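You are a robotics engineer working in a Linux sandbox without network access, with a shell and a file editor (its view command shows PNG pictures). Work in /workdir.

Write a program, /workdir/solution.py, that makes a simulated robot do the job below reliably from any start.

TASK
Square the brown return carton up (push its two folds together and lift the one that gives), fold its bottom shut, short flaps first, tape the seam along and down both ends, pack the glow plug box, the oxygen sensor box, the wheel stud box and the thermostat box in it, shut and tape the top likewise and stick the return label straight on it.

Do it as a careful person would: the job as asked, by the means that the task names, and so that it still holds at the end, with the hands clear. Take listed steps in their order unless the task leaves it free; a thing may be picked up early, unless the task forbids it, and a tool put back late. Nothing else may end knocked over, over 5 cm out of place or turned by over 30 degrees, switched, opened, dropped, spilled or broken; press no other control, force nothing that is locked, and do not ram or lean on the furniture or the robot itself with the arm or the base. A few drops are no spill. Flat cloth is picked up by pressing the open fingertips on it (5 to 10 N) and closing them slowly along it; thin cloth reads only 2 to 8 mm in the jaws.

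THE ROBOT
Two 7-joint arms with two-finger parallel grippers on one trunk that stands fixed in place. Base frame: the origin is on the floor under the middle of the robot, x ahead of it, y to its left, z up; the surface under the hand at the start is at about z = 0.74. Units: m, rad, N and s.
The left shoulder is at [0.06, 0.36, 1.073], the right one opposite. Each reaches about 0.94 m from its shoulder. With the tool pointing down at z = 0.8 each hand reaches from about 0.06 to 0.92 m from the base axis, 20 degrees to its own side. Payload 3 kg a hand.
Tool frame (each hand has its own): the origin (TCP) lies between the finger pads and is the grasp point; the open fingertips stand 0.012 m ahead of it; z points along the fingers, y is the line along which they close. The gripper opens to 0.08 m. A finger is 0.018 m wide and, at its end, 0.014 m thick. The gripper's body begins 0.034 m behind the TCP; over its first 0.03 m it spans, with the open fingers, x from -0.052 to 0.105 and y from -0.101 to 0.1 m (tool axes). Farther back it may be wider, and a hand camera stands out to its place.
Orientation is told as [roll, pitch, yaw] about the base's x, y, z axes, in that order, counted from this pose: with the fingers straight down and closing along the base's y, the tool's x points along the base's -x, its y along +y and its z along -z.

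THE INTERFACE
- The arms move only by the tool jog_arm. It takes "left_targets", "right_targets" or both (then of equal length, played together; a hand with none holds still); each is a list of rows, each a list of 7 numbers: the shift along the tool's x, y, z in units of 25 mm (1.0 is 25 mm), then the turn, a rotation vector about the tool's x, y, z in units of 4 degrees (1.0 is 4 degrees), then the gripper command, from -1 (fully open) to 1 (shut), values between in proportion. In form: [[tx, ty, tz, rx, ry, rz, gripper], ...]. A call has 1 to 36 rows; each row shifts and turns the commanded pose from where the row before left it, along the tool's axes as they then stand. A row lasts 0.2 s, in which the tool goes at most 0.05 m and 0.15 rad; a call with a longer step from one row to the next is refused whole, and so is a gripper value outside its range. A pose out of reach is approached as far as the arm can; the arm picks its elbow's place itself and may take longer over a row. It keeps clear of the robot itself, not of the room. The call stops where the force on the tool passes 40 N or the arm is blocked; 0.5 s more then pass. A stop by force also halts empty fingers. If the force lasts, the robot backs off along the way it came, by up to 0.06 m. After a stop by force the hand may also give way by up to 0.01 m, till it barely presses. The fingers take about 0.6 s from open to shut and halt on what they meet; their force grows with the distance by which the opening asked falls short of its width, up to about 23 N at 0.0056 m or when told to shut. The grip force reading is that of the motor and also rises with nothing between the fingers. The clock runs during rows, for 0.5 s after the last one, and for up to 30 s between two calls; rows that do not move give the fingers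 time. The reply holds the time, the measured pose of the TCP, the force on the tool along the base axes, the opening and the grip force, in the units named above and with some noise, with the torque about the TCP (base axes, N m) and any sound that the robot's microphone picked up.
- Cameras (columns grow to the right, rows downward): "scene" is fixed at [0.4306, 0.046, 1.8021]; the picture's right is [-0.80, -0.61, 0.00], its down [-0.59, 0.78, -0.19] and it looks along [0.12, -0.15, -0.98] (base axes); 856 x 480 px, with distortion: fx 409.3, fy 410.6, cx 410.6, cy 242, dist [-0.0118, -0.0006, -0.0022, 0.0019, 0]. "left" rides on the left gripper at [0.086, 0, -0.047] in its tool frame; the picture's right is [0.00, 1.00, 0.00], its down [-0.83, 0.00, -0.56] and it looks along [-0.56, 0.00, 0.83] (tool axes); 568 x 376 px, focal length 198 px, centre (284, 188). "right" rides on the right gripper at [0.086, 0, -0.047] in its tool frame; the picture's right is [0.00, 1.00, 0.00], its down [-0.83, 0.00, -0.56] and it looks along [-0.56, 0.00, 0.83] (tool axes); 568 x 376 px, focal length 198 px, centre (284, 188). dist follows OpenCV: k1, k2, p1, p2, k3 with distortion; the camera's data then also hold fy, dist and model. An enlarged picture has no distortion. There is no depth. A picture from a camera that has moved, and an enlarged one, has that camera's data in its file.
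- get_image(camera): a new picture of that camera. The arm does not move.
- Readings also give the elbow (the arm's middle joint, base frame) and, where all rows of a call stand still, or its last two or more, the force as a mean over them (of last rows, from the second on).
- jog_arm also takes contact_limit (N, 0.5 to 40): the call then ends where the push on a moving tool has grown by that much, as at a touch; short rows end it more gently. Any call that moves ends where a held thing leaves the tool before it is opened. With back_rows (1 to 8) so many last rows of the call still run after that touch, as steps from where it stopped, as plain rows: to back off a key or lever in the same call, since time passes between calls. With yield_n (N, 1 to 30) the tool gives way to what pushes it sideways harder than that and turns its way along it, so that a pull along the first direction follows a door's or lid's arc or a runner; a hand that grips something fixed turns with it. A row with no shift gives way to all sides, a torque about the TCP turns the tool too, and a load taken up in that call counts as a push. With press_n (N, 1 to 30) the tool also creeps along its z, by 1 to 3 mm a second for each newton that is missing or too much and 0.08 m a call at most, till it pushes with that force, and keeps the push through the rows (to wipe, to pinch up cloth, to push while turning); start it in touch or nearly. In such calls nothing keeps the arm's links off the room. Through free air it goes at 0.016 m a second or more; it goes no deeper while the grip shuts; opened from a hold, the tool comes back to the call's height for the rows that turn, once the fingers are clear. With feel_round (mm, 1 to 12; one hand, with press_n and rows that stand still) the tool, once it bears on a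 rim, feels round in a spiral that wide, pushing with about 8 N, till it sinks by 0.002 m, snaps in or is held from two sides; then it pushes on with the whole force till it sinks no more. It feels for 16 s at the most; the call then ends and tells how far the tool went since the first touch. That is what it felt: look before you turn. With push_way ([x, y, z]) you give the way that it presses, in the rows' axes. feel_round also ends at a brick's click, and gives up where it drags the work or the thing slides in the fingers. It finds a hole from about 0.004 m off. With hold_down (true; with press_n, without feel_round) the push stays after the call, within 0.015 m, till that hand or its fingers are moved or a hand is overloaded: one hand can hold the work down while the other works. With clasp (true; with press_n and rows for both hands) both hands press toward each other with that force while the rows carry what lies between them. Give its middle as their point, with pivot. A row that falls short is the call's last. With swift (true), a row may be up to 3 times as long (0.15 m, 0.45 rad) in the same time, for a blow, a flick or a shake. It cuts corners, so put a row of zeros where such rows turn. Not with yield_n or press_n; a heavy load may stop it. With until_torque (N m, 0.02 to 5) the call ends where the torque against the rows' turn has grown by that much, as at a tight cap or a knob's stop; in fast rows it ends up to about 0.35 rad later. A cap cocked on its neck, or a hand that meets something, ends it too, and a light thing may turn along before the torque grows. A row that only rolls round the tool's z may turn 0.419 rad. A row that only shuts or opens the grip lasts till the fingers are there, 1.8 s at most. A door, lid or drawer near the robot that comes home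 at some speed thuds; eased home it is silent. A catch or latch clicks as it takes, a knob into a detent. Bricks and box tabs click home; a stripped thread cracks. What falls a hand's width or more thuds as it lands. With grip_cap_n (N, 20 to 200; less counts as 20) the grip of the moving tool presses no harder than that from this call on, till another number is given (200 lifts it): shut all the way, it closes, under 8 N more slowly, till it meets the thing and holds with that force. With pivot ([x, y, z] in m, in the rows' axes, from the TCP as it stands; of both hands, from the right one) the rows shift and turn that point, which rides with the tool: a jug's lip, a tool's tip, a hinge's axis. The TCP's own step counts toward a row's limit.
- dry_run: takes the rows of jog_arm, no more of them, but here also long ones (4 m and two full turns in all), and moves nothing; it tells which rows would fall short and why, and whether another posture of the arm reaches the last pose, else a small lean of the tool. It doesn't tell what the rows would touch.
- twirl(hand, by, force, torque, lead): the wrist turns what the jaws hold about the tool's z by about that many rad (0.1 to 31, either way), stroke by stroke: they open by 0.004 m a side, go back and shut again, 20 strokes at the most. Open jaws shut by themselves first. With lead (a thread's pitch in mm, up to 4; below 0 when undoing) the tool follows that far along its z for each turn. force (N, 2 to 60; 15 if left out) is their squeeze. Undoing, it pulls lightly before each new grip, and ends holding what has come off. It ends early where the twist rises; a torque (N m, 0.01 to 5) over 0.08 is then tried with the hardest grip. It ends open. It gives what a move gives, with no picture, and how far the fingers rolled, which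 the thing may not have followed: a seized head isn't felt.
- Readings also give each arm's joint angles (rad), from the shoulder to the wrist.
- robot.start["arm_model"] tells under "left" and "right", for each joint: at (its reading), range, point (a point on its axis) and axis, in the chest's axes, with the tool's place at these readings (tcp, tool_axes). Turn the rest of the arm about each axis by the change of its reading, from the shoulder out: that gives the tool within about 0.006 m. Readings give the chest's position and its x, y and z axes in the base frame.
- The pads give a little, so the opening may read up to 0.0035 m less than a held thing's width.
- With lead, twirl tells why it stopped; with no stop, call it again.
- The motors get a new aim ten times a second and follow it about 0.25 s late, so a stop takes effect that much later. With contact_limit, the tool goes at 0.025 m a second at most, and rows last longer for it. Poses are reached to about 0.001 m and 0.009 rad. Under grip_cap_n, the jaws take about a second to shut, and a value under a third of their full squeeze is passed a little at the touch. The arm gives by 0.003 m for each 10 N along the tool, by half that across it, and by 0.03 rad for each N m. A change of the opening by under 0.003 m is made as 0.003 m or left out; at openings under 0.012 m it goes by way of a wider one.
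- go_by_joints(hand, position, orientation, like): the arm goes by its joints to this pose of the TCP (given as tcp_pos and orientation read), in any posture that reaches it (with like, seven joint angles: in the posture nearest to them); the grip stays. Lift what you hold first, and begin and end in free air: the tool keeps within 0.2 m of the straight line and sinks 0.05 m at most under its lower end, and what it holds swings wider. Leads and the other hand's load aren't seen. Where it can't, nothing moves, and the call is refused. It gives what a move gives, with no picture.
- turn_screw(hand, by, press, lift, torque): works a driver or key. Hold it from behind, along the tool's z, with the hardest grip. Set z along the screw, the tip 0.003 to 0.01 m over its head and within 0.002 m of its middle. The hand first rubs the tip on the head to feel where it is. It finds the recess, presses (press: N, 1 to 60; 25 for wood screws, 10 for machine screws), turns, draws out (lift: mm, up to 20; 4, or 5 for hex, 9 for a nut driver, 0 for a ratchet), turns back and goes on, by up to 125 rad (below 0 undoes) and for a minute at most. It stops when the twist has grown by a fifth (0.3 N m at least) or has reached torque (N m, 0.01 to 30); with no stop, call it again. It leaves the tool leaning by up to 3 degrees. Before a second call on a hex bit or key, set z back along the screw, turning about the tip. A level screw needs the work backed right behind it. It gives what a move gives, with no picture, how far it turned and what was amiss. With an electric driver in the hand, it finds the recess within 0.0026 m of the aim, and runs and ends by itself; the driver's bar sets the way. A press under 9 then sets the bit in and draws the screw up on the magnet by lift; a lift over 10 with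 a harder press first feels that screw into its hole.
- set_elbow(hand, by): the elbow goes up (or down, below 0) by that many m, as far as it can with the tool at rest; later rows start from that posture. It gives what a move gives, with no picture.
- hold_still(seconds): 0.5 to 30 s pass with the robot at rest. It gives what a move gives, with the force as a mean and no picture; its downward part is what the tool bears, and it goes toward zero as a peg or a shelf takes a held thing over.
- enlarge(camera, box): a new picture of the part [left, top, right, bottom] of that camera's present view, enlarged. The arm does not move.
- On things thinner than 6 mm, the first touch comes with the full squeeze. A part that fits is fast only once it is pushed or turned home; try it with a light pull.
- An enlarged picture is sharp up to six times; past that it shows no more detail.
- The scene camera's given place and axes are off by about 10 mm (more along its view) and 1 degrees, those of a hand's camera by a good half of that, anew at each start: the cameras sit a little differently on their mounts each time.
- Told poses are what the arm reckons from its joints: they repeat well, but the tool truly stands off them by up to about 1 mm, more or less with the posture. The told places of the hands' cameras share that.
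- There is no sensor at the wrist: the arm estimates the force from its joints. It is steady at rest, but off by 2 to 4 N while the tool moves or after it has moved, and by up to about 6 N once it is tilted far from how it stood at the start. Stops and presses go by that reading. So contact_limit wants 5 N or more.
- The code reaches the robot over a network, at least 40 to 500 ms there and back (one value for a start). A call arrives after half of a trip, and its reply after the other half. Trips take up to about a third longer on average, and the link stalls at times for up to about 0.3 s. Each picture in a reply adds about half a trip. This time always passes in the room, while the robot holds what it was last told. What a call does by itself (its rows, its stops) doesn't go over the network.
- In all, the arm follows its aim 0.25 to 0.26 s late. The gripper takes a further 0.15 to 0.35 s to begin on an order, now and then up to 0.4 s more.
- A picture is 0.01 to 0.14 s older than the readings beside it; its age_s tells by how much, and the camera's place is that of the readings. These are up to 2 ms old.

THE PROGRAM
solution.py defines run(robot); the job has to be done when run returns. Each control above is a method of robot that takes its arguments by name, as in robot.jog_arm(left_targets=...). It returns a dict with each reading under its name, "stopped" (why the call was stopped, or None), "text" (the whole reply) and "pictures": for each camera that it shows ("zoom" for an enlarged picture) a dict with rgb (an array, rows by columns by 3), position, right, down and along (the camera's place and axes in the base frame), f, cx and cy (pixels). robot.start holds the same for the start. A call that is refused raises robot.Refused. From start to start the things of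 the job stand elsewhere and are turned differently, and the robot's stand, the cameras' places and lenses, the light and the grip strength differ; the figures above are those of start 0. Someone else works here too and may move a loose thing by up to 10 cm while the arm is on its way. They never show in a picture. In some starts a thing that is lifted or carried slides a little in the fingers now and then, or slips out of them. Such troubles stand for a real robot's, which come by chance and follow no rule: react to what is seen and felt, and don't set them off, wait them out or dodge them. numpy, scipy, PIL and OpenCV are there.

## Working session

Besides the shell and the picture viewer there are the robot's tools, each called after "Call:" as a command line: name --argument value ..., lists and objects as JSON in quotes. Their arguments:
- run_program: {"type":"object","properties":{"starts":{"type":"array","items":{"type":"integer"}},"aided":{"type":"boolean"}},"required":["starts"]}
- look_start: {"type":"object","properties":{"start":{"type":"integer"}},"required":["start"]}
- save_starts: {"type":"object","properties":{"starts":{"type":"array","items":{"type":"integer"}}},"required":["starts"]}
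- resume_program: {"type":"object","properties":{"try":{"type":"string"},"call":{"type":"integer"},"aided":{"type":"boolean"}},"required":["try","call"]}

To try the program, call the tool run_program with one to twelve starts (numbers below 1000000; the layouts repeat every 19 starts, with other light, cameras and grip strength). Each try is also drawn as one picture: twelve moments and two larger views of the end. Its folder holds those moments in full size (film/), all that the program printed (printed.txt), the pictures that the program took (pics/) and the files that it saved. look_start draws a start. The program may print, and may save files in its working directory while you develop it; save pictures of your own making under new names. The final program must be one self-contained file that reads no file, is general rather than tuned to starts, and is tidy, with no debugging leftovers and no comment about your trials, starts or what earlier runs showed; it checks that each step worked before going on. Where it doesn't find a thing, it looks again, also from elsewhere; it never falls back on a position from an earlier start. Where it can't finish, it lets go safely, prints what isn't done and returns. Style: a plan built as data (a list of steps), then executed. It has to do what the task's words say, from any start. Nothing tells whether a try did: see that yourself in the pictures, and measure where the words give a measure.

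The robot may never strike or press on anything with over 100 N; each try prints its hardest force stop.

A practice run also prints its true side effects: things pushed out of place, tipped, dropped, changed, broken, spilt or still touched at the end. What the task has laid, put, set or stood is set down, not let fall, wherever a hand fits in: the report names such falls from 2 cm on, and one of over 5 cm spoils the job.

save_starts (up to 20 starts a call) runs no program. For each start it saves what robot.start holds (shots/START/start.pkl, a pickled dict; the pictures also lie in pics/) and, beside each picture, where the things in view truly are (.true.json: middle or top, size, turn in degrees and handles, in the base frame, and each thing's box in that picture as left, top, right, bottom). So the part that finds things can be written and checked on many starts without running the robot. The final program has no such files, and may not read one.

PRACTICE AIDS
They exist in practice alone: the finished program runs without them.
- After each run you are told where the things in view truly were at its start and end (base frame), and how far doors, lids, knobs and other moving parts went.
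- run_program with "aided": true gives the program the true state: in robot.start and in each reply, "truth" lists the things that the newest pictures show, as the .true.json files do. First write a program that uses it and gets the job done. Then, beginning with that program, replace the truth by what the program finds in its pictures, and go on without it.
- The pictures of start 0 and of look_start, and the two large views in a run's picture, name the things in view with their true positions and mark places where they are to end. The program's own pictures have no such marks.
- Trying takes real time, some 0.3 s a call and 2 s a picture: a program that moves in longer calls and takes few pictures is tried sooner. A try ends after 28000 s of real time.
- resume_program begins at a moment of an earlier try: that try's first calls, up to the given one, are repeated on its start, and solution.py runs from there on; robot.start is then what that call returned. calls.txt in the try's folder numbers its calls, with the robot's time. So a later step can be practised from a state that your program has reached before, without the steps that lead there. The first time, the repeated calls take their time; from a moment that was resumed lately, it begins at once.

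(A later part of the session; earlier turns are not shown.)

```bash
cd /workdir; ls src; wc -l src/*.py solution.py; cat src/B; ls runs | tail -15
```

```text
B
R
a_core.py
b_1poses.py
b_2room.py
b_3sight.py
b_4finders.py
c_1survey.py
c_2layout.py
c_3carton.py
c_4things.py
c_9plan.py
old
t0.py
t1.py
t2.py
t3.py
t4.py
t5.py
t6.py
t7.py
t8.py
tid.py
tr.py
z_dev.py
   287 src/a_core.py
   212 src/b_1poses.py
    48 src/b_2room.py
   166 src/b_3sight.py
   251 src/b_4finders.py
   166 src/c_1survey.py
   187 src/c_2layout.py
   259 src/c_3carton.py
   418 src/c_4things.py
    94 src/c_9plan.py
     1 src/t0.py
     3 src/t1.py
    32 src/t2.py
    16 src/t3.py
    20 src/t4.py
    16 src/t5.py
    17 src/t6.py
    15 src/t7.py
     4 src/t8.py
     2 src/tid.py
     4 src/tr.py
   123 src/z_dev.py
  2215 solution.py
  4556 total
#!/bin/bash
# build: B [dev script ...]
cd /workdir/src; cat a_core.py b_*.py c_*.py z_dev.py "$@" > ../solution.py; python3 -c "import ast;ast.parse(open('/workdir/solution.py').read())"
101_start179
101_start182
101_start196
102_start197
102_start198
102_start199
102_start200
102_start201
102_start202
102_start203
102_start204
102_start208
102_start210
102_start211
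102_start215
```

```bash
cd /workdir; cat src/a_core.py
```

```text
from collections import namedtuple
from itertools import combinations, product

import cv2
import numpy as np
from scipy.optimize import least_squares, minimize
from scipy.spatial.transform import Rotation

# ---------------------------------------------------------------- geometry

D = np.pi / 180
TABLE = 0.74
EX, EY, UP = np.eye(3)
DOWN = np.diag([-1.0, 1.0, -1.0])
SIDE = {'left': 1, 'right': -1}
TIP = 0.012
OPEN = 0.08


class Trouble(Exception):
    """A step could not be done."""


def turn(vector):
    return Rotation.from_rotvec(vector).as_matrix()


def rotvec(matrix):
    return Rotation.from_matrix(matrix).as_rotvec()


def axes(z, y):
    """The tool axes with the fingers along z, closing as nearly along y as they can."""
    z = np.array(z, float) / np.linalg.norm(z)
    y = y - z * (y @ z)
    y = y / np.linalg.norm(y)
    return np.column_stack([np.cross(y, z), y, z])


def upright(yaw=0.0, pitch=0.0):
    """A hand that points down, turned by yaw; a positive pitch raises its camera. In degrees."""
    return turn(UP * yaw * D) @ turn(EY * pitch * D) @ DOWN


def wrap(angle, period=360.0):
    return (angle + period / 2) % period - period / 2


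class Pose:
    """A place and axes of the TCP, with the opening that is wanted there (None keeps it)."""

    def __init__(self, p, R, gap=None):
        self.p, self.R, self.gap = np.array(p, float), R, gap

    def moved(self, by):
        return Pose(self.p + by, self.R, self.gap)

    def raised(self, by):
        return self.moved(UP * by)

    def backed(self, by):
        return self.moved(self.R[:, 2] * -by)

    def at_height(self, z):
        return self.raised(TABLE + z - self.p[2])

    def opened(self, gap):
        return Pose(self.p, self.R, gap)


class Frame:
    """A spot on the table with a heading in degrees; z counts from the table top."""

    def __init__(self, xy, yaw):
        self.o, self.yaw, self.R = np.array([xy[0], xy[1], TABLE]), yaw, turn(UP * yaw * D)

    def at(self, x, y, z=0.0):
        return self.o + self.R @ [x, y, z]

    def place(self, points):
        return points @ self.R.T + self.o

    def local(self, points):
        return (points - self.o) @ self.R

    def shifted(self, x, y, yaw=0.0):
        return Frame(self.at(x, y), self.yaw + yaw)

    def toward(self, other, share):
        return Frame(self.o + (other.o - self.o) * share, self.yaw + wrap(other.yaw - self.yaw) * share)

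    def pose(self, p, R, gap=None):
        return Pose(self.at(*p), self.R @ R, gap)

    def tips(self, p, R, gap=None):
        """The pose that has the middle of the fingertips at p."""
        return self.pose(np.array(p) - R[:, 2] * TIP, R, gap)


# ---------------------------------------------------------------- the arms

SHOULDER = {hand: np.array([0.06, 0.36 * side, 1.073]) for hand, side in SIDE.items()}
READY = {hand: Pose([0.54, 0.44 * side, 1.08], upright(), OPEN) for hand, side in SIDE.items()}
PARK = {hand: Pose([0.31, 0.54 * side, 1.09], upright(), OPEN) for hand, side in SIDE.items()}


def bearing(hand, p):
    """The direction of p from the shoulder, in degrees."""
    d = p - SHOULDER[hand]
    return np.arctan2(d[1], d[0]) / D


def lean_and_yaw(hand, pose):
    """A pose's lean off straight down, and its yaw within the turn that the wrist has."""
    lean = np.cross(-UP, pose.R[:, 2])
    lean *= np.arccos(np.clip(-pose.R[2, 2], -1, 1)) / (np.linalg.norm(lean) + 1e-12)
    flat = turn(-lean) @ pose.R @ DOWN
    middle = bearing(hand, pose.p) - 45 * SIDE[hand]
    return lean, middle + wrap(np.arctan2(flat[1, 0], flat[0, 0]) / D - middle)


def wrist_room(hand, pose):
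    """About how many degrees the last joint is from its stops at this pose."""
    return 164 - abs(lean_and_yaw(hand, pose)[1] - bearing(hand, pose.p) + 45 * SIDE[hand])


def reach_room(hand, pose):
    """About how far the pose is inside the arm's reach."""
    d = pose.p - pose.R[:, 2] * 0.207 - SHOULDER[hand]
    along = d @ pose.R[:, 2]
    return 0.719 - np.hypot(along, np.sqrt(max(0.0, d @ d - along ** 2)) - 0.088)


def within_reach(hand, pose):
    """The pose, drawn toward the shoulder if the arm would be stretched."""
    inward = (SHOULDER[hand] - pose.p) * [1, 1, 0]
    return pose.moved(inward / np.linalg.norm(inward) * 1.2 * max(0.0, 0.015 - reach_room(hand, pose)))


def arc(hand, start, goal, height, parts=4):
    """Poses that lead up, over at the height and down to the goal, turning the way the wrist can."""
    top = max(TABLE + height, min(start.p[2], goal.p[2]))
    ends = [within_reach(hand, pose.raised(max(0.0, top - pose.p[2]))) for pose in (start, goal)]
    (lean0, yaw0), (lean1, yaw1) = (lean_and_yaw(hand, pose) for pose in ends)
    way = [ends[0].opened(None)]
    for k in np.linspace(0, 1, parts + 1)[1:]:
        R = turn(lean0 + (lean1 - lean0) * k) @ upright(yaw0 + (yaw1 - yaw0) * k)
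        way.append(Pose(ends[0].p + (ends[1].p - ends[0].p) * k, R, goal.gap))
    return way + [goal]


class Arms:
    """Moves the hands through poses and keeps track of what they were last told."""

    def __init__(self, robot):
        self.robot, self.model = robot, robot.start['arm_model']
        self.now = robot.hold_still(seconds=0.5)
        self.aim = {hand: self.pose(hand).opened(0.0 if self.now[hand + '_gripper_force'] > 5 else self.gap(hand)) for hand in SIDE}
        self.heard = ''

    def pose(self, hand):
        return Pose(self.now[hand + '_tcp_pos'], Rotation.from_euler('xyz', self.now[hand + '_orientation']).as_matrix() @ DOWN)

    def force(self, hand):
        return np.array(self.now[hand + '_wrist_force'])

    def gap(self, hand):
        return self.now[hand + '_finger_gap']

    def holds(self, hand):
        return self.gap(hand) > 0.0015 and self.now[hand + '_gripper_force'] > 8

    def joints(self, hand):
        return np.array(self.now[hand + '_joint angles'])

    def wait(self, seconds):
        self.now = self.robot.hold_still(seconds=seconds)

    def resync(self, *hands):
        self.aim.update({hand: self.pose(hand).opened(self.aim[hand].gap) for hand in hands or SIDE})

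    def rows(self, ways, step, swing):
        """The rows that take the hands through their ways together, and the aims at the end."""
        rows, aims = {hand: [] for hand in ways}, {hand: self.aim[hand] for hand in ways}
        for goals in zip(*ways.values()):
            legs = {hand: (goal.p - aims[hand].p, rotvec(aims[hand].R.T @ goal.R)) for hand, goal in zip(ways, goals)}
            count = max(1, *(int(np.ceil(max(np.linalg.norm(d) / step, np.linalg.norm(r) / swing))) for d, r in legs.values()))
            for hand, goal in zip(ways, goals):
                (d, r), start = legs[hand], aims[hand]
                gap = start.gap if goal.gap is None else goal.gap
                for k in range(count):
                    shift = (start.R @ turn(r * k / count)).T @ d / count
                    rows[hand].append([*map(float, shift / 0.025), *map(float, r / count / (4 * D)), float(np.clip(1 - gap / 0.04, -1, 1))])
                aims[hand] = goal.opened(gap)
        return rows, aims

    def reaches(self, **ways):
        rows, _ = self.rows(ways, 1.0, 2.0)
        try:
            return 'every row is in reach' in self.robot.dry_run(**{hand + '_targets': r for hand, r in rows.items()})['text']
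        except self.robot.Refused:
            return False

    def move(self, left=None, right=None, step=0.035, swing=0.12, must=True, **options):
        """Goes through the poses; tells whether it got there, or with must raises where it did not."""
        ways = {hand: way if isinstance(way, list) else [way] for hand, way in (('left', left), ('right', right)) if way}
        rows, aims = self.rows(ways, step, swing)
        self.heard = ''
        for first in range(0, len(next(iter(rows.values()))), 36):
            self.now = self.robot.jog_arm(**{hand + '_targets': r[first:first + 36] for hand, r in rows.items()}, **options)
            lines = self.now['text'].split('\n')
            self.heard += ' '.join(line[6:] for line in lines if line.startswith('heard:'))
            why = self.now['stopped'] or next((line for line in lines if 'out of reach' in line), None)
            if why:
                for hand, r in rows.items():
                    self.aim[hand] = self.aim[hand].opened((1 - r[min(first + 35, len(r) - 1)][6]) * 0.04)
                self.resync()
                if must:
                    raise Trouble('a move was cut short: ' + why)
                return False
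        self.aim.update(aims)
        return True

    def swing_to(self, hand, goal, like=None):
        """Goes by the joints, into the given posture or else into one with the elbow up; tells whether there was a way."""
        if like is None:
            side, heading = -SIDE[hand], bearing(hand, goal.p)
            like = [side * heading * D, 0.3, 0.0, 2.0, 0.0, 0.85, side * (heading - lean_and_yaw(hand, goal)[1]) * D]
        angles = Rotation.from_matrix(goal.R @ DOWN).as_euler('xyz')
        try:
            self.now = self.robot.go_by_joints(hand=hand, position=goal.p.tolist(), orientation=angles.tolist(), like=list(map(float, like)))
        except self.robot.Refused:
            return False
        if self.now['stopped']:
            self.resync()
            raise Trouble('a swing was cut short: ' + self.now['stopped'])
        self.aim[hand] = goal.opened(self.aim[hand].gap)
        return True

    def pose_at(self, hand, angles):
        model, R, t = self.model[hand], np.eye(3), np.zeros(3)
        for axis, point, zero, angle in zip(model['axis'], model['point'], model['at'], angles):
            axis, point = R @ axis, R @ point + t
            Q = turn(axis / np.linalg.norm(axis) * (angle - zero))
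            R, t = Q @ R, Q @ (t - point) + point
        _, y, z = np.array(model['tool_axes'])
        return Pose(R @ model['tcp'] + t + self.now['chest position'], R @ axes(z, y))

    def take_posture(self, hand, angles):
        """Goes by the joints to these joint angles, in shorter swings if a long one is refused."""
        if not self.swing_to(hand, self.pose_at(hand, angles), angles):
            if np.abs(self.joints(hand) - angles).max() < 0.3:
                raise Trouble(f'the {hand} arm finds no way into its posture')
            self.take_posture(hand, (self.joints(hand) + angles) / 2)
            self.take_posture(hand, angles)

    def travel(self, height, left=None, right=None, step=0.045):
        """Takes one hand or both to their goals, crossing at no less than the height."""
        ways = {hand: arc(hand, self.aim[hand], goal, height) for hand, goal in (('left', left), ('right', right)) if goal}
        if self.reaches(**ways):
            self.move(**ways, step=step, swing=0.14)
        elif left and right:
            self.travel(height, left=left, step=step)
            self.travel(height, right=right, step=step)
        else:
            (hand, way), = ways.items()
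            log('   by joints', hand)
            self.move(**{hand: way[0].raised(0.05)}, step=step, must=False)
            if not self.swing_to(hand, way[-2].raised(0.05)):
                raise Trouble(f'the {hand} hand finds no way to its goal')
            self.move(**{hand: way[-2:]}, step=step)
        astray = {hand: way[-1] for hand, way in ways.items() if np.linalg.norm(self.pose(hand).p - way[-1].p) > 0.008}
        if astray:
            log('   astray', {h: np.round((self.pose(h).p - p.p) * 1000) for h, p in astray.items()})
            self.resync(*astray)
            self.move(**astray, step=0.01)

    def raise_elbow(self, hand):
        self.now = self.robot.set_elbow(hand=hand, by=0.3)

    def straighten(self, *hands, gap=OPEN):
        """Brings the arms to where they wait, in their plain posture with the elbow up."""
        self.travel(0.33, **{hand: READY[hand].opened(gap) for hand in hands})
        for hand in hands:
            if np.abs(self.joints(hand)[[2, 4]]).max() > 0.25:
                self.raise_elbow(hand)
                self.swing_to(hand, READY[hand])
```

```bash
cd /workdir; cat src/b_1poses.py src/b_2room.py src/b_3sight.py
```

```text
# ---------------------------------------------------------------- the things and the hand poses for them

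LENGTH, WIDTH, FLAP = 0.124, 0.089, 0.086
MIDDLE_TO_FLAP_END, MIDDLE_TO_SHUT = 0.136, 0.052
RIM = {'bottom': 0.1865, 'top': 0.103}
FLOOR, LID = 0.004, 0.106
SHIFT, LONG_PITCH = 0.10, -22
CARRYING = {'left': 0.26, 'right': 0.07}
BOXES = {'glow plug box': (0.100, 0.042, 0.028), 'oxygen sensor box': (0.090, 0.050, 0.045),
         'wheel stud box': (0.050, 0.060, 0.040), 'thermostat box': (0.056, 0.056, 0.050)}
LEFT_ROW, MIDDLE_ROW, RIGHT_ROW = (0.061, 30), (0.003, 0), (-0.062, -25)
Berth = namedtuple('Berth', 'pitch off_centre x rows')
BERTHS = {'glow plug box': Berth(22, 0.0, 0.008, (LEFT_ROW, RIGHT_ROW)),
          'oxygen sensor box': Berth(9, 0.0, -0.006, (RIGHT_ROW, LEFT_ROW, MIDDLE_ROW)),
          'wheel stud box': Berth(12, 0.014, -0.009, (MIDDLE_ROW, LEFT_ROW, RIGHT_ROW)),
          'thermostat box': Berth(22, -0.016, 0.029, (MIDDLE_ROW, LEFT_ROW, RIGHT_ROW))}
PUSHING = ((2, 0.015), (3, 0.015), (4, 0.015), (6, 0.012), (8, 0.009), (12, 0.006), (16, 0.004))
LIFTING = ((22, 0.003), (30, 0.002), (40, 0.001), (50, 0), (60, 0), (70, 0), (80, 0), (88, 0, 0.01), (95, 0, 0.012))
GENTLE, FIRM, TAPE_FORCE = 20, 200, 9
ANY_GRASP = ((0, 0.0), (20, 0.0), (0, 0.01), (0, -0.01), (15, 0.0, 16), (15, 0.0, -16), (-20, 0.0), (35, 0.0))
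SPLAY = {'short': dict(left=85, right=85), 'long': dict(left=100, right=78)}
GUN_PARTS = ((0.036, 0.009, (0.108, 0.066, 0.058)), (0.036, 0.009, (0.066, 0.108, 0.058)),
             (-0.088, -0.017, (0.13, 0.03, 0.045)), (0.115, -0.04, (0.08, 0.05, 0.056)))
ROLLER, HANDLE, ROLLER_RADIUS = np.array([0.1415, -0.0505, 0.0]), np.array([-0.050, -0.017, -0.002]), 0.012
HANDLE_END, ROLL, GUN_MIDDLE = np.array([-0.138, -0.017, -0.002]), np.array([0.036, 0.009, 0.0]), 0.029
CAMERA, SIGHT = np.array([0.086, 0.0, -0.047]), 22
PINNING = ((0.04, 0.05, -150), (0.06, 0.05, -150), (0.04, 0.04, -179), (0.065, 0.06, -179))
GUN_GRASP = upright(0, -20)
WAY_TO_TAPING = [[-0.2, 0.0, 0.0, 2.0, 0.0, 1.15, -0.2], [-1.03, -0.09, 0.95, 2.09, -0.62, 1.24, -0.65],
                 [-1.8, -0.2, 1.83, 2.19, -1.2, 1.3, -1.11], [-1.83, 1.15, 1.49, 2.23, -1.85, -0.02, -2.02]]


def sin(degrees):
    return np.sin(degrees * D)


def cos(degrees):
    return np.cos(degrees * D)


def edge_pose(blank, hand, y, z, lean):
    """Shut fingers across the blank's length, their inner edge at (y, z), leaning outward."""
    R = upright(-90 * SIDE[hand], -lean)
    return blank.tips(np.array([0, y, z]) + R[:, 0] * 0.009, R, 0.0)


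def sliding_pose(blank, hand, z, lean):
    """Shut fingers on the flat carton; to reach farther the left hand leans toward its shoulder."""
    if hand == 'left' and lean:
        return blank.tips([-0.03, 0.06, z + 0.009 * sin(lean)], upright(135, lean), 0.0)
    return blank.tips([0, -0.095 + 0.12 * SIDE[hand], z], upright(-90 * SIDE[hand], 2), 0.0)


def squaring_poses(blank, angle, squeeze=0.0, below=0.008):
    """Both hands at the folds when the end walls have risen by the angle."""
    shift = -SHIFT * np.clip((angle - 20) / 60, 0, 1)
    lean, z = np.interp(angle, [55, 75], [2, 8]), np.interp(angle, [55, 70], [0.0033, 0.007])
    block = np.array([0.040 * cos(lean) - 0.058 * sin(lean), z + 0.058 * cos(lean) + 0.040 * sin(lean)])
    give = max(0, block[0] + 0.004 / sin(angle) - (block[1] - 0.004) / np.tan(angle * D)) if angle > 30 else 0
    left = edge_pose(blank, 'left', 0.121 + give - squeeze + shift, z, lean)
    right = edge_pose(blank, 'right', -0.122 - 0.17 * cos(angle) - 0.002 * sin(angle) + squeeze + shift,
                      0.004 + 0.17 * sin(angle) - below, np.interp(angle, [70, 95], [0, 10]))
    return left, right


def hook_pose(blank, angle, press):
    """The right hand on the risen fold: fingertips on the end wall, the gripper's body on the top wall."""
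    lean = min(angle - 105, 20)
    rise = min(0.058 * cos(lean) - 0.022 * sin(lean), 0.058 * cos(lean) - 0.043 * sin(lean))
    z = 0.008 + 0.17 * sin(angle) - rise - press
    return edge_pose(blank, 'right', -0.12 - 0.004 / sin(angle) - (z - 0.004) / np.tan(angle * D) - SHIFT, z, -lean)


def clasp_pose(hand, off):
    """Fingertips on an end wall of the standing carton, or off it by so much, from the carton's middle."""
    side, lean = SIDE[hand], 86
    R = turn(EY * -35 * D) @ axes([0, -side * sin(lean), -cos(lean)], side * EX)
    return Pose([-0.055, side * (LENGTH + off), 0.015] - R[:, 2] * TIP, R, 0.03)


def pinch_pose(gap, back=0.0):
    """The left hand on the left short flap of the lying carton, or back from it by so much, from the carton's middle."""
    return Pose([-0.125 - back, LENGTH - 0.002, 0.012], upright(180, 70), gap)


def rolled_pose(carton, middle, roll, pose):
    """Where a pose on the carton gets to when the carton's middle is at that height and it has rolled away from the robot."""
    R = turn(EY * roll * D)
    return carton.pose(UP * middle + R @ pose.p, R @ pose.R, pose.gap)


def flap_pose(carton, hand, kind, rim, angle, radius, lean, gap=OPEN, face=1, along=0.0, pitch=0.0):
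    """The hand's inner finger on a flap at this angle (0 upright, 90 shut), on its outer face or (face -1) its inner."""
    side = SIDE[hand]
    out = side * EY if kind == 'short' else -side * EX
    hinge = out * (LENGTH - 0.002) + UP * (rim - 0.0035) if kind == 'short' else out * (WIDTH - 0.002) + UP * rim + EY * along
    up, normal = UP * cos(angle) - out * sin(angle), face * (out * cos(angle) + UP * sin(angle))
    across = out * cos(lean) - UP * sin(lean)
    R = axes(-UP * cos(lean) - out * sin(lean), across * (side if kind == 'short' else -1)) @ turn(EY * pitch * D)
    finger = hinge + up * radius + normal * (0.002 + 0.007 * abs(normal @ across) + 0.009 * abs(normal @ R[:, 0]))
    overhang = (FLAP - radius) * max(0.0, sin(-angle - lean)) * (face > 0)
    return carton.tips(finger + across * (gap / 2 + 0.007 + overhang), R, gap)


def folding_pose(carton, hand, kind, rim, angle, aside=-0.009, pitch=LONG_PITCH):
    """A hand that folds a flap in; it leans outward to get under one that is bent out."""
    radius = np.interp(angle, [0, 90, 130], [0.057, 0.044, 0.036])
    stretch = np.interp(carton.o[0], [0.57, 0.65], [0, 1])
    under, over = (18, 29) if kind == 'short' else (27, 29 + 13 * stretch) if hand == 'left' else (12 - 9 * stretch, 29 - 13 * stretch)
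    lean = np.interp(angle, [-30, 50], [under if rim == RIM['top'] else 5, over])
    return flap_pose(carton, hand, kind, rim, angle, radius, lean, np.interp(angle, [-30, 0], [0.0, OPEN]),
                     along=aside * SIDE[hand], pitch=pitch * (kind == 'long'))


def keeper_pose(carton, z, roll=0):
    """The left hand with its body across both short top flaps at that height, and its shut fingers between them."""
    return carton.pose([-0.056, 0, z - 0.034], turn(EX * -roll * D) @ upright(0, -3), 0.0)


def splay_pose(carton, hand, kind, angle):
    return flap_pose(carton, hand, kind, RIM['top'], angle, 0.062, np.interp(angle, [-50, 0], [0, 12]),
                     np.interp(angle, [-60, -20], [0.036, OPEN]), face=-1, along=-0.009 * SIDE[hand], pitch=LONG_PITCH * (kind == 'long'))


def towing_pose(carton, gap):
    """The right hand's fingers astride the right top flap, which is bent outward."""
    out = UP * cos(45) - EY * sin(45)
    return carton.pose([0, 0.002 - LENGTH, RIM['top'] - 0.0035] + out * 0.07, axes(-out, EY), gap)


def seam_pose(carton, z, y=0.093, lean=35):
    """An open hand with one fingertip on each side of the seam, leaning to the left or, below 0, to the right."""
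    return carton.tips([0, y, z + 0.009 * sin(abs(lean))], upright(90 if lean < 0 else -90, -abs(lean)), OPEN)


def pinning_way(carton, rim, x, y, yaw):
    """The left hand's way over the right arm and down onto the shut carton."""
    spots = (0, 0.5, 0.25, -90), (x, 0.16, 0.22, yaw), (x, y, 0.15, yaw), (x, y, 0.07, yaw)
    way = [within_reach('left', carton.tips([x, y, rim + z], upright(yaw), OPEN)) for x, y, z, yaw in spots]
    return way + [carton.tips([x, y, rim], upright(yaw), OPEN)]


def gun_pose(carton, y, z, tilt):
    """The right hand when the gun's roller is at (y, z) over the seam and its handle tilts to the left."""
    head, side = -(cos(tilt) * UP + sin(tilt) * EY), sin(tilt) * UP - cos(tilt) * EY
    G = np.column_stack([head, side, np.cross(head, side)])
    return carton.pose(np.array([0, y, z]) + G @ (HANDLE - ROLLER), G @ GUN_GRASP, 0.0)


def gun_grasp(gun):
    """The hold for work on a gun that lies hub up; the hand leans so that the handle's end bears on its camera."""
    return gun.pose(HANDLE + UP * GUN_MIDDLE, GUN_GRASP, 0.056)


def grasps_across(gun, spot, across, back, gap):
    """The ways to take a gun, given by its middle and axes, at a spot or so far short of it, without the hand's body meeting the gun."""
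    parts = [Block(Frame((x, y), 0), np.multiply(size, [1, 1, 0.5])) for x, y, size in GUN_PARTS]
    turns = [axes(across * across[2] - UP, side * across) @ turn(EY * pitch * D)
             for pitch in (0, 20, -20, 40, -40) for side in (1, -1) if abs(across[2]) < sin(35)]
    grasps = [Pose(gun.p + gun.R @ spot - R[:, 2] * back, R, gap) for R in turns]
    return [grasp for grasp in grasps if room_for((PALM @ grasp.R.T + grasp.p - gun.p) @ gun.R + UP * TABLE, parts) > 0.006]


def tipped_pose(gun, grasp, place, by):
    """The hand on the roll of a gun on edge when the gun, turned by so much, leans far enough to fall on the place with its hub up."""
    face, Q = gun.R[:, 2], turn(UP * by * D)
    level = face * [1, 1, 0] / np.hypot(*face[:2])
    R = Q @ turn(np.cross(level, UP) * (48 * D - np.arcsin(face[2])))
    return Pose(place.at(*ROLL[:2], 0.056) + Q @ level * 0.032 + R @ (grasp.p - gun.p - gun.R @ ROLL), R @ grasp.R, OPEN)


def laying_pose(gun, yaw, angle):
    """The hand at the handle's end while the gun, its roller on the table, sinks to this angle on the way to lying there."""
    length, height = ROLLER[0] + ROLLER_RADIUS - HANDLE_END[0], HANDLE_END[2] + GUN_MIDDLE
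    x = HANDLE_END[0] + length * (1 - cos(angle)) + height * sin(angle) + 0.04 * angle / 90
    return gun.pose([x, HANDLE_END[1], length * sin(angle) + height * cos(angle)], turn(EY * -0.4 * angle * D) @ upright(yaw))


def box_grasps(box, pitch, off_centre, roll=0):
    """The ways to take a box from above, with the opening to come in with."""
    length, width, height = box.size
    R = turn(EX * roll * D) @ upright(0, pitch)
    return [box.frame.shifted(0, 0, yaw).pose([-off_centre, 0, height - 0.001], R, min(OPEN, across + 0.02))
            for yaw, across in ((0, width), (90, length), (180, width), (270, length)) if across < 0.07]


def inside_pose(carton, x, y, z, pitch, roll=0.0, gap=None):
    """The left hand in the open carton, its camera on the far side; a positive roll raises its left end."""
    return carton.pose([x, y, z], turn(EX * roll * D) @ upright(180, pitch), gap)


def label_pose(label, x, z, gap, tilt=40):
    """Fingers that close in the upright plane of the label's length, their tips at (x, z)."""
    return label.tips([x, 0, z], axes([cos(tilt), 0, -sin(tilt)], UP), gap)


def dab_pose(label, x, y, z, gap=0.0):
    """The right hand's fingertips on a spot of the label, leaning away from the hand that holds it."""
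    return label.tips([x, y, z + 0.009 * sin(27)], upright(180, -27), gap)


def lookout_pose(hand, spot, height, yaw=0, steepest=15):
    """The open hand with its camera at that height and the spot well in view, from as nearly above as the arm reaches."""
    for pitch in range(steepest, -25, -5):
        R = upright(yaw, pitch)
        sight = R @ [-sin(SIGHT), 0, cos(SIGHT)]
        pose = Pose(spot + sight * (TABLE + height - spot[2]) / sight[2] - R @ CAMERA, R, OPEN)
        if reach_room(hand, pose) > 0.04:
            break
    return within_reach(hand, pose.moved(EX * max(0.0, 0.36 - pose.p[0])))


# ---------------------------------------------------------------- room for the hands

def lattice(xs, ys, zs):
    return np.stack(np.meshgrid(xs, ys, zs), -1).reshape(-1, 3)


PALM = np.vstack([lattice([-0.022, 0.022], np.linspace(-0.101, 0.101, 11), [-0.034, -0.06, -0.09]),
                  lattice([-0.056, -0.04], [-0.03, 0, 0.03], [-0.046, -0.085]),
                  lattice([0.045, 0.072, 0.09, 0.111], [-0.022, 0, 0.022], [-0.049, -0.086]),
                  lattice([-0.045, 0, 0.045], [-0.045, 0, 0.045], [-0.12, -0.16, -0.2])])


def hand_points(pose):
    """Points on the outside of a hand."""
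    half = pose.gap / 2
    fingers = [lattice([-0.009, 0.009], [-half - thick, half + thick], [z]) for z, thick in ((TIP, 0.014), (-0.008, 0.018), (-0.025, 0.026))]
    return np.vstack([PALM] + fingers) @ pose.R.T + pose.p


class Block:
    """Something box-shaped that stands on the table, perhaps leaning along its x by so much for each metre of height."""

    def __init__(self, frame, size, lean=0.0):
        self.frame, self.size, self.lean = frame, np.array(size, float), lean

    def distance(self, points):
        """How far the nearest of the points is from it; below 0 when one is inside."""
        local = self.frame.local(points)
        out = np.abs(local - local[:, 2:] * self.lean * EX) - self.size * [0.5, 0.5, 1]
        return (np.linalg.norm(np.maximum(out, 0), axis=1) + np.minimum(out.max(axis=1), 0)).min()

    def corners(self):
        return self.frame.place(lattice([-0.5, 0.5], [-0.5, 0.5], [0, 1]) * self.size)

    def outline(self):
        """Points round its foot."""
        points = lattice(np.linspace(-0.5, 0.5, 9), np.linspace(-0.5, 0.5, 9), [0])
        return self.frame.place(points[np.abs(points).max(axis=1) > 0.49] * self.size)

    def gap_to(self, other):
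        return min(self.distance(other.outline()), other.distance(self.outline()))


def clearance(poses, blocks):
    """The least room that the hand has at any of the poses."""
    points = np.vstack([hand_points(pose) for pose in poses])
    return min((block.distance(points) for block in blocks), default=1.0)

# ---------------------------------------------------------------- cameras

class View:
    """A hand camera's picture, its told place and axes corrected by a shift and a turn, with the colour that the table has in it."""

    def __init__(self, picture, correction=np.zeros(6), table=None):
        self.rgb, self.table = picture['rgb'], table
        told = np.column_stack([picture['right'], picture['down'], picture['along']])
        self.eye, self.R = picture['position'] + told @ correction[:3], told @ turn(correction[3:])
        self.focal, self.centre = picture['f'], np.array([picture['cx'], picture['cy']]) - 0.5
        self.size = np.array(self.rgb.shape[1::-1])

    def slopes(self, points):
        seen = (points - self.eye) @ self.R
        return np.clip(seen[..., :2] / np.maximum(seen[..., 2:], 1e-3), -3, 3)

    def pixels(self, points):
        return self.slopes(points) * self.focal + self.centre

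    def rays(self, pixels):
        rays = np.column_stack([(pixels - self.centre) / self.focal, np.ones(len(pixels))]) @ self.R.T
        return rays / np.linalg.norm(rays, axis=1, keepdims=True)

    def shows(self, points):
        """Whether the points are in the picture and not behind the hand's own open fingers."""
        pixels, (across, ahead) = self.pixels(points), np.moveaxis(self.slopes(points), -1, 0)
        hidden = (ahead > 0.75) | (ahead > 0.28) & (np.abs(across) > 0.36) & (np.abs(across) < 0.45 + ahead)
        return ((pixels >= 0) & (pixels <= self.size - 1)).all(axis=-1) & ~hidden

    def sample(self, points):
        """The colours at a grid of points."""
        return cv2.remap(self.rgb, self.pixels(points).astype(np.float32), None, cv2.INTER_LINEAR).astype(np.float32)


def grid(origin, along, across, reach, cell):
    """A square grid of points about the origin."""
    ticks = np.arange(-round(reach / cell), round(reach / cell) + 1) * cell
    return origin + ticks[:, None, None] * along + ticks[None, :, None] * across


PAD = [(0, 12), (8.3, 12), (8.3, -4.5), (0, -4.5)]
FINGER = [(8.3, 12), (13.2, 12), (13.2, -4.5), (21, -15), (14.5, -15), (7.5, -4.5), (8.3, -4.5)]


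def find_finger(view, pose, side):
    """Looks for the black pad in one of the hand's own white fingers; gives a point on it and its pixel."""
    cell, half = 0.0003, 73
    pattern = np.zeros((2 * half + 1,) * 2, np.float32)
    for shape, shade in ((PAD, -1), (FINGER, 1)):
        cv2.fillPoly(pattern, [np.int32((np.array(shape) * [side, 1] * 0.001 / cell + half) * 16)], shade, shift=4)
    counted = np.where(pattern != 0, 1, 0.4 * cv2.dilate(np.abs(pattern), np.ones((17, 1)))).astype(np.float32)
    face = pose.p + pose.R @ [0.0075, side * pose.gap / 2, -0.001]
    points = grid(face, pose.R[:, 2], pose.R[:, 1], 0.05, cell)
    shades = np.log(view.sample(points).mean(axis=2) + 20)
    match = np.nan_to_num(cv2.matchTemplate(shades, pattern, cv2.TM_CCOEFF_NORMED, mask=counted), posinf=0)
    row, column = np.unravel_index(match.argmax(), match.shape)
    to_edge = pose.R[:, 1] * side * 0.008
    return face + to_edge, view.pixels(points[row + half, column + half] + to_edge)


def matching_spots(pictures):
    """For each two pictures, the pixels at which they show the same small features."""
    sift = cv2.SIFT_create(contrastThreshold=0.02, enable_precise_upscale=True)
    features = [(picture, *sift.detectAndCompute(cv2.cvtColor(picture['rgb'], cv2.COLOR_RGB2GRAY), None)) for picture in pictures]
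    for (one, spots, looks), (other, other_spots, other_looks) in combinations(features, 2):
        pixels = np.array([(spots[best.queryIdx].pt, other_spots[best.trainIdx].pt) for best, second
                           in cv2.BFMatcher().knnMatch(looks, other_looks, k=2) if best.distance < 0.7 * second.distance]).reshape(-1, 2, 2)
        yield one, other, pixels[np.linalg.norm(pixels[:, 0] - pixels[:, 1], axis=1) > 4]


def camera_correction(shots):
    """The shift and turn of a camera that put its fingers where it sees them and make the rays to matching features meet, and how many do."""
    pairs, correction = list(matching_spots([picture for picture, _ in shots])), np.zeros(6)

    def ray_misses(correction):
        for one, other, pixels in pairs:
            one, other = View(one, correction), View(other, correction)
            normals = np.cross(other.eye - one.eye, one.rays(pixels[:, 0]))
            yield from (normals * other.rays(pixels[:, 1])).sum(axis=1) / np.linalg.norm(normals, axis=1) * one.focal

    def misses(correction, fingers, tolerance):
        off = [(View(shots[0][0], correction).pixels(point) - pixel) / 0.05 for point, pixel in fingers]
        return np.concatenate(off + [correction[:3] / 0.008, correction[3:] / (0.6 * D), np.arctan(np.fromiter(ray_misses(correction), float) / tolerance)])

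    for tolerance in (2.0, 0.7):
        sightings = [[find_finger(View(picture, correction), pose, side) for picture, pose in shots] for side in (1, -1)]
        fingers = [(seen[0][0], np.median([pixel for _, pixel in seen], axis=0)) for seen in sightings]
        correction = least_squares(misses, correction, x_scale=0.01, args=(fingers, tolerance)).x
    return correction, sum(abs(miss) < 0.6 for miss in ray_misses(correction))


Colour = namedtuple('Colour', 'hue spread strength')
COLOURS = {'glow plug box': Colour(-140, 25, 0.3), 'oxygen sensor box': Colour(122, 23, 0.33), 'wheel stud box': Colour(-46, 16, 0.72),
           'thermostat box': Colour(-78, 10, 0.7), 'red': Colour(-7, 14, 0.65), 'tape': Colour(-57, 15, 0.78), 'board': Colour(-55, 17, 0.33)}


def tints(rgb):
    """The logarithms of red and of blue over green."""
    shades = np.log(rgb + 4)
    return shades[..., ::2] - shades[..., 1:2]


def table_colour(view):
    strip = lattice(np.linspace(0.57, 0.8, 24), np.linspace(-0.7, 0.3, 101), [TABLE])[None]
    colours = view.sample(strip)[view.shows(strip)]
    return np.median(colours[np.linalg.norm(tints(colours), axis=1) < 0.25], axis=0)


class Map:
    """A view redrawn from above, as it falls on a level over the table; its colours count from the table's."""

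    def __init__(self, view, middle, height, reach, cell):
        self.eye, self.cell = view.eye, cell
        self.points = grid(np.array([middle[0], middle[1], TABLE + height]), EX, EY, reach, cell)
        self.shown = view.shows(self.points)
        rgb = cv2.GaussianBlur(view.sample(self.points), (0, 0), 0.7)
        self.tint, self.light = tints(rgb) - tints(view.table), rgb.mean(axis=2) / view.table.mean()
        self.strength = np.linalg.norm(self.tint, axis=2)

    def coloured(self, name, strictness=1.0):
        colour = COLOURS[name]
        hue = np.arctan2(self.tint[..., 1], self.tint[..., 0]) / D
        return (np.abs(wrap(hue - colour.hue)) < colour.spread) & (self.strength > colour.strength * strictness) & self.shown

    def smoothed(self, mask, how, width):
        brush = cv2.getStructuringElement(cv2.MORPH_ELLIPSE, (2 * round(width / self.cell / 2) + 1,) * 2)
        return cv2.morphologyEx(np.uint8(mask), how, brush) > 0

    def patches(self, mask, least, convex=False):
        """The connected parts of a mask that have at least that area, with their holes filled, the largest first."""
        found = cv2.findContours(np.uint8(mask), cv2.RETR_EXTERNAL, cv2.CHAIN_APPROX_SIMPLE)[0]
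        found = sorted((c for c in found if cv2.contourArea(c) * self.cell ** 2 > least), key=cv2.contourArea, reverse=True)
        return [cv2.fillPoly(np.zeros(mask.shape, np.uint8), [cv2.convexHull(c) if convex else c], 1) > 0 for c in found]

    def rectangle(self, patch):
        """The middle of the rectangle round a patch and the heading of its long side."""
        (x, y), (a, b), yaw = cv2.minAreaRect(np.float32(self.points[patch][:, :2]))
        return x, y, yaw + 90 * (b > a)

    def draw(self, parts, mask=None, paint=1):
        """The cells that convex parts, each given by its corners, would cover."""
        mask, corner = np.zeros(self.shown.shape, np.uint8) if mask is None else mask, self.points[0, 0]
        for part in parts:
            spots = self.eye + (part - self.eye) * (corner[2] - self.eye[2]) / np.minimum(part[:, 2:] - self.eye[2], -0.01)
            cv2.fillConvexPoly(mask, cv2.convexHull(np.int32((spots - corner)[:, 1::-1] / self.cell * 16)), paint, shift=4)
        return mask

    def fit(self, patch, shape, guess, steps):
        """The values that make a shape cover the patch best, and the share that both then have in common."""
        seen, shown = np.uint8(patch & self.shown), np.uint8(self.shown)

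        def misfit(values):
            drawn = self.draw(shape(*values)) & shown
            return 1 - cv2.countNonZero(drawn & seen) / max(1, cv2.countNonZero(drawn | seen))

        values = descend(misfit, guess, steps)
        return values, 1 - misfit(values)


def descend(misfit, values, steps):
    for scale in (1, 0.4, -0.2):
        simplex = np.vstack([values, values + np.diag(steps) * scale])
        values = minimize(misfit, values, method='Nelder-Mead', options=dict(initial_simplex=simplex, xatol=1, fatol=3e-5)).x
    return values
```

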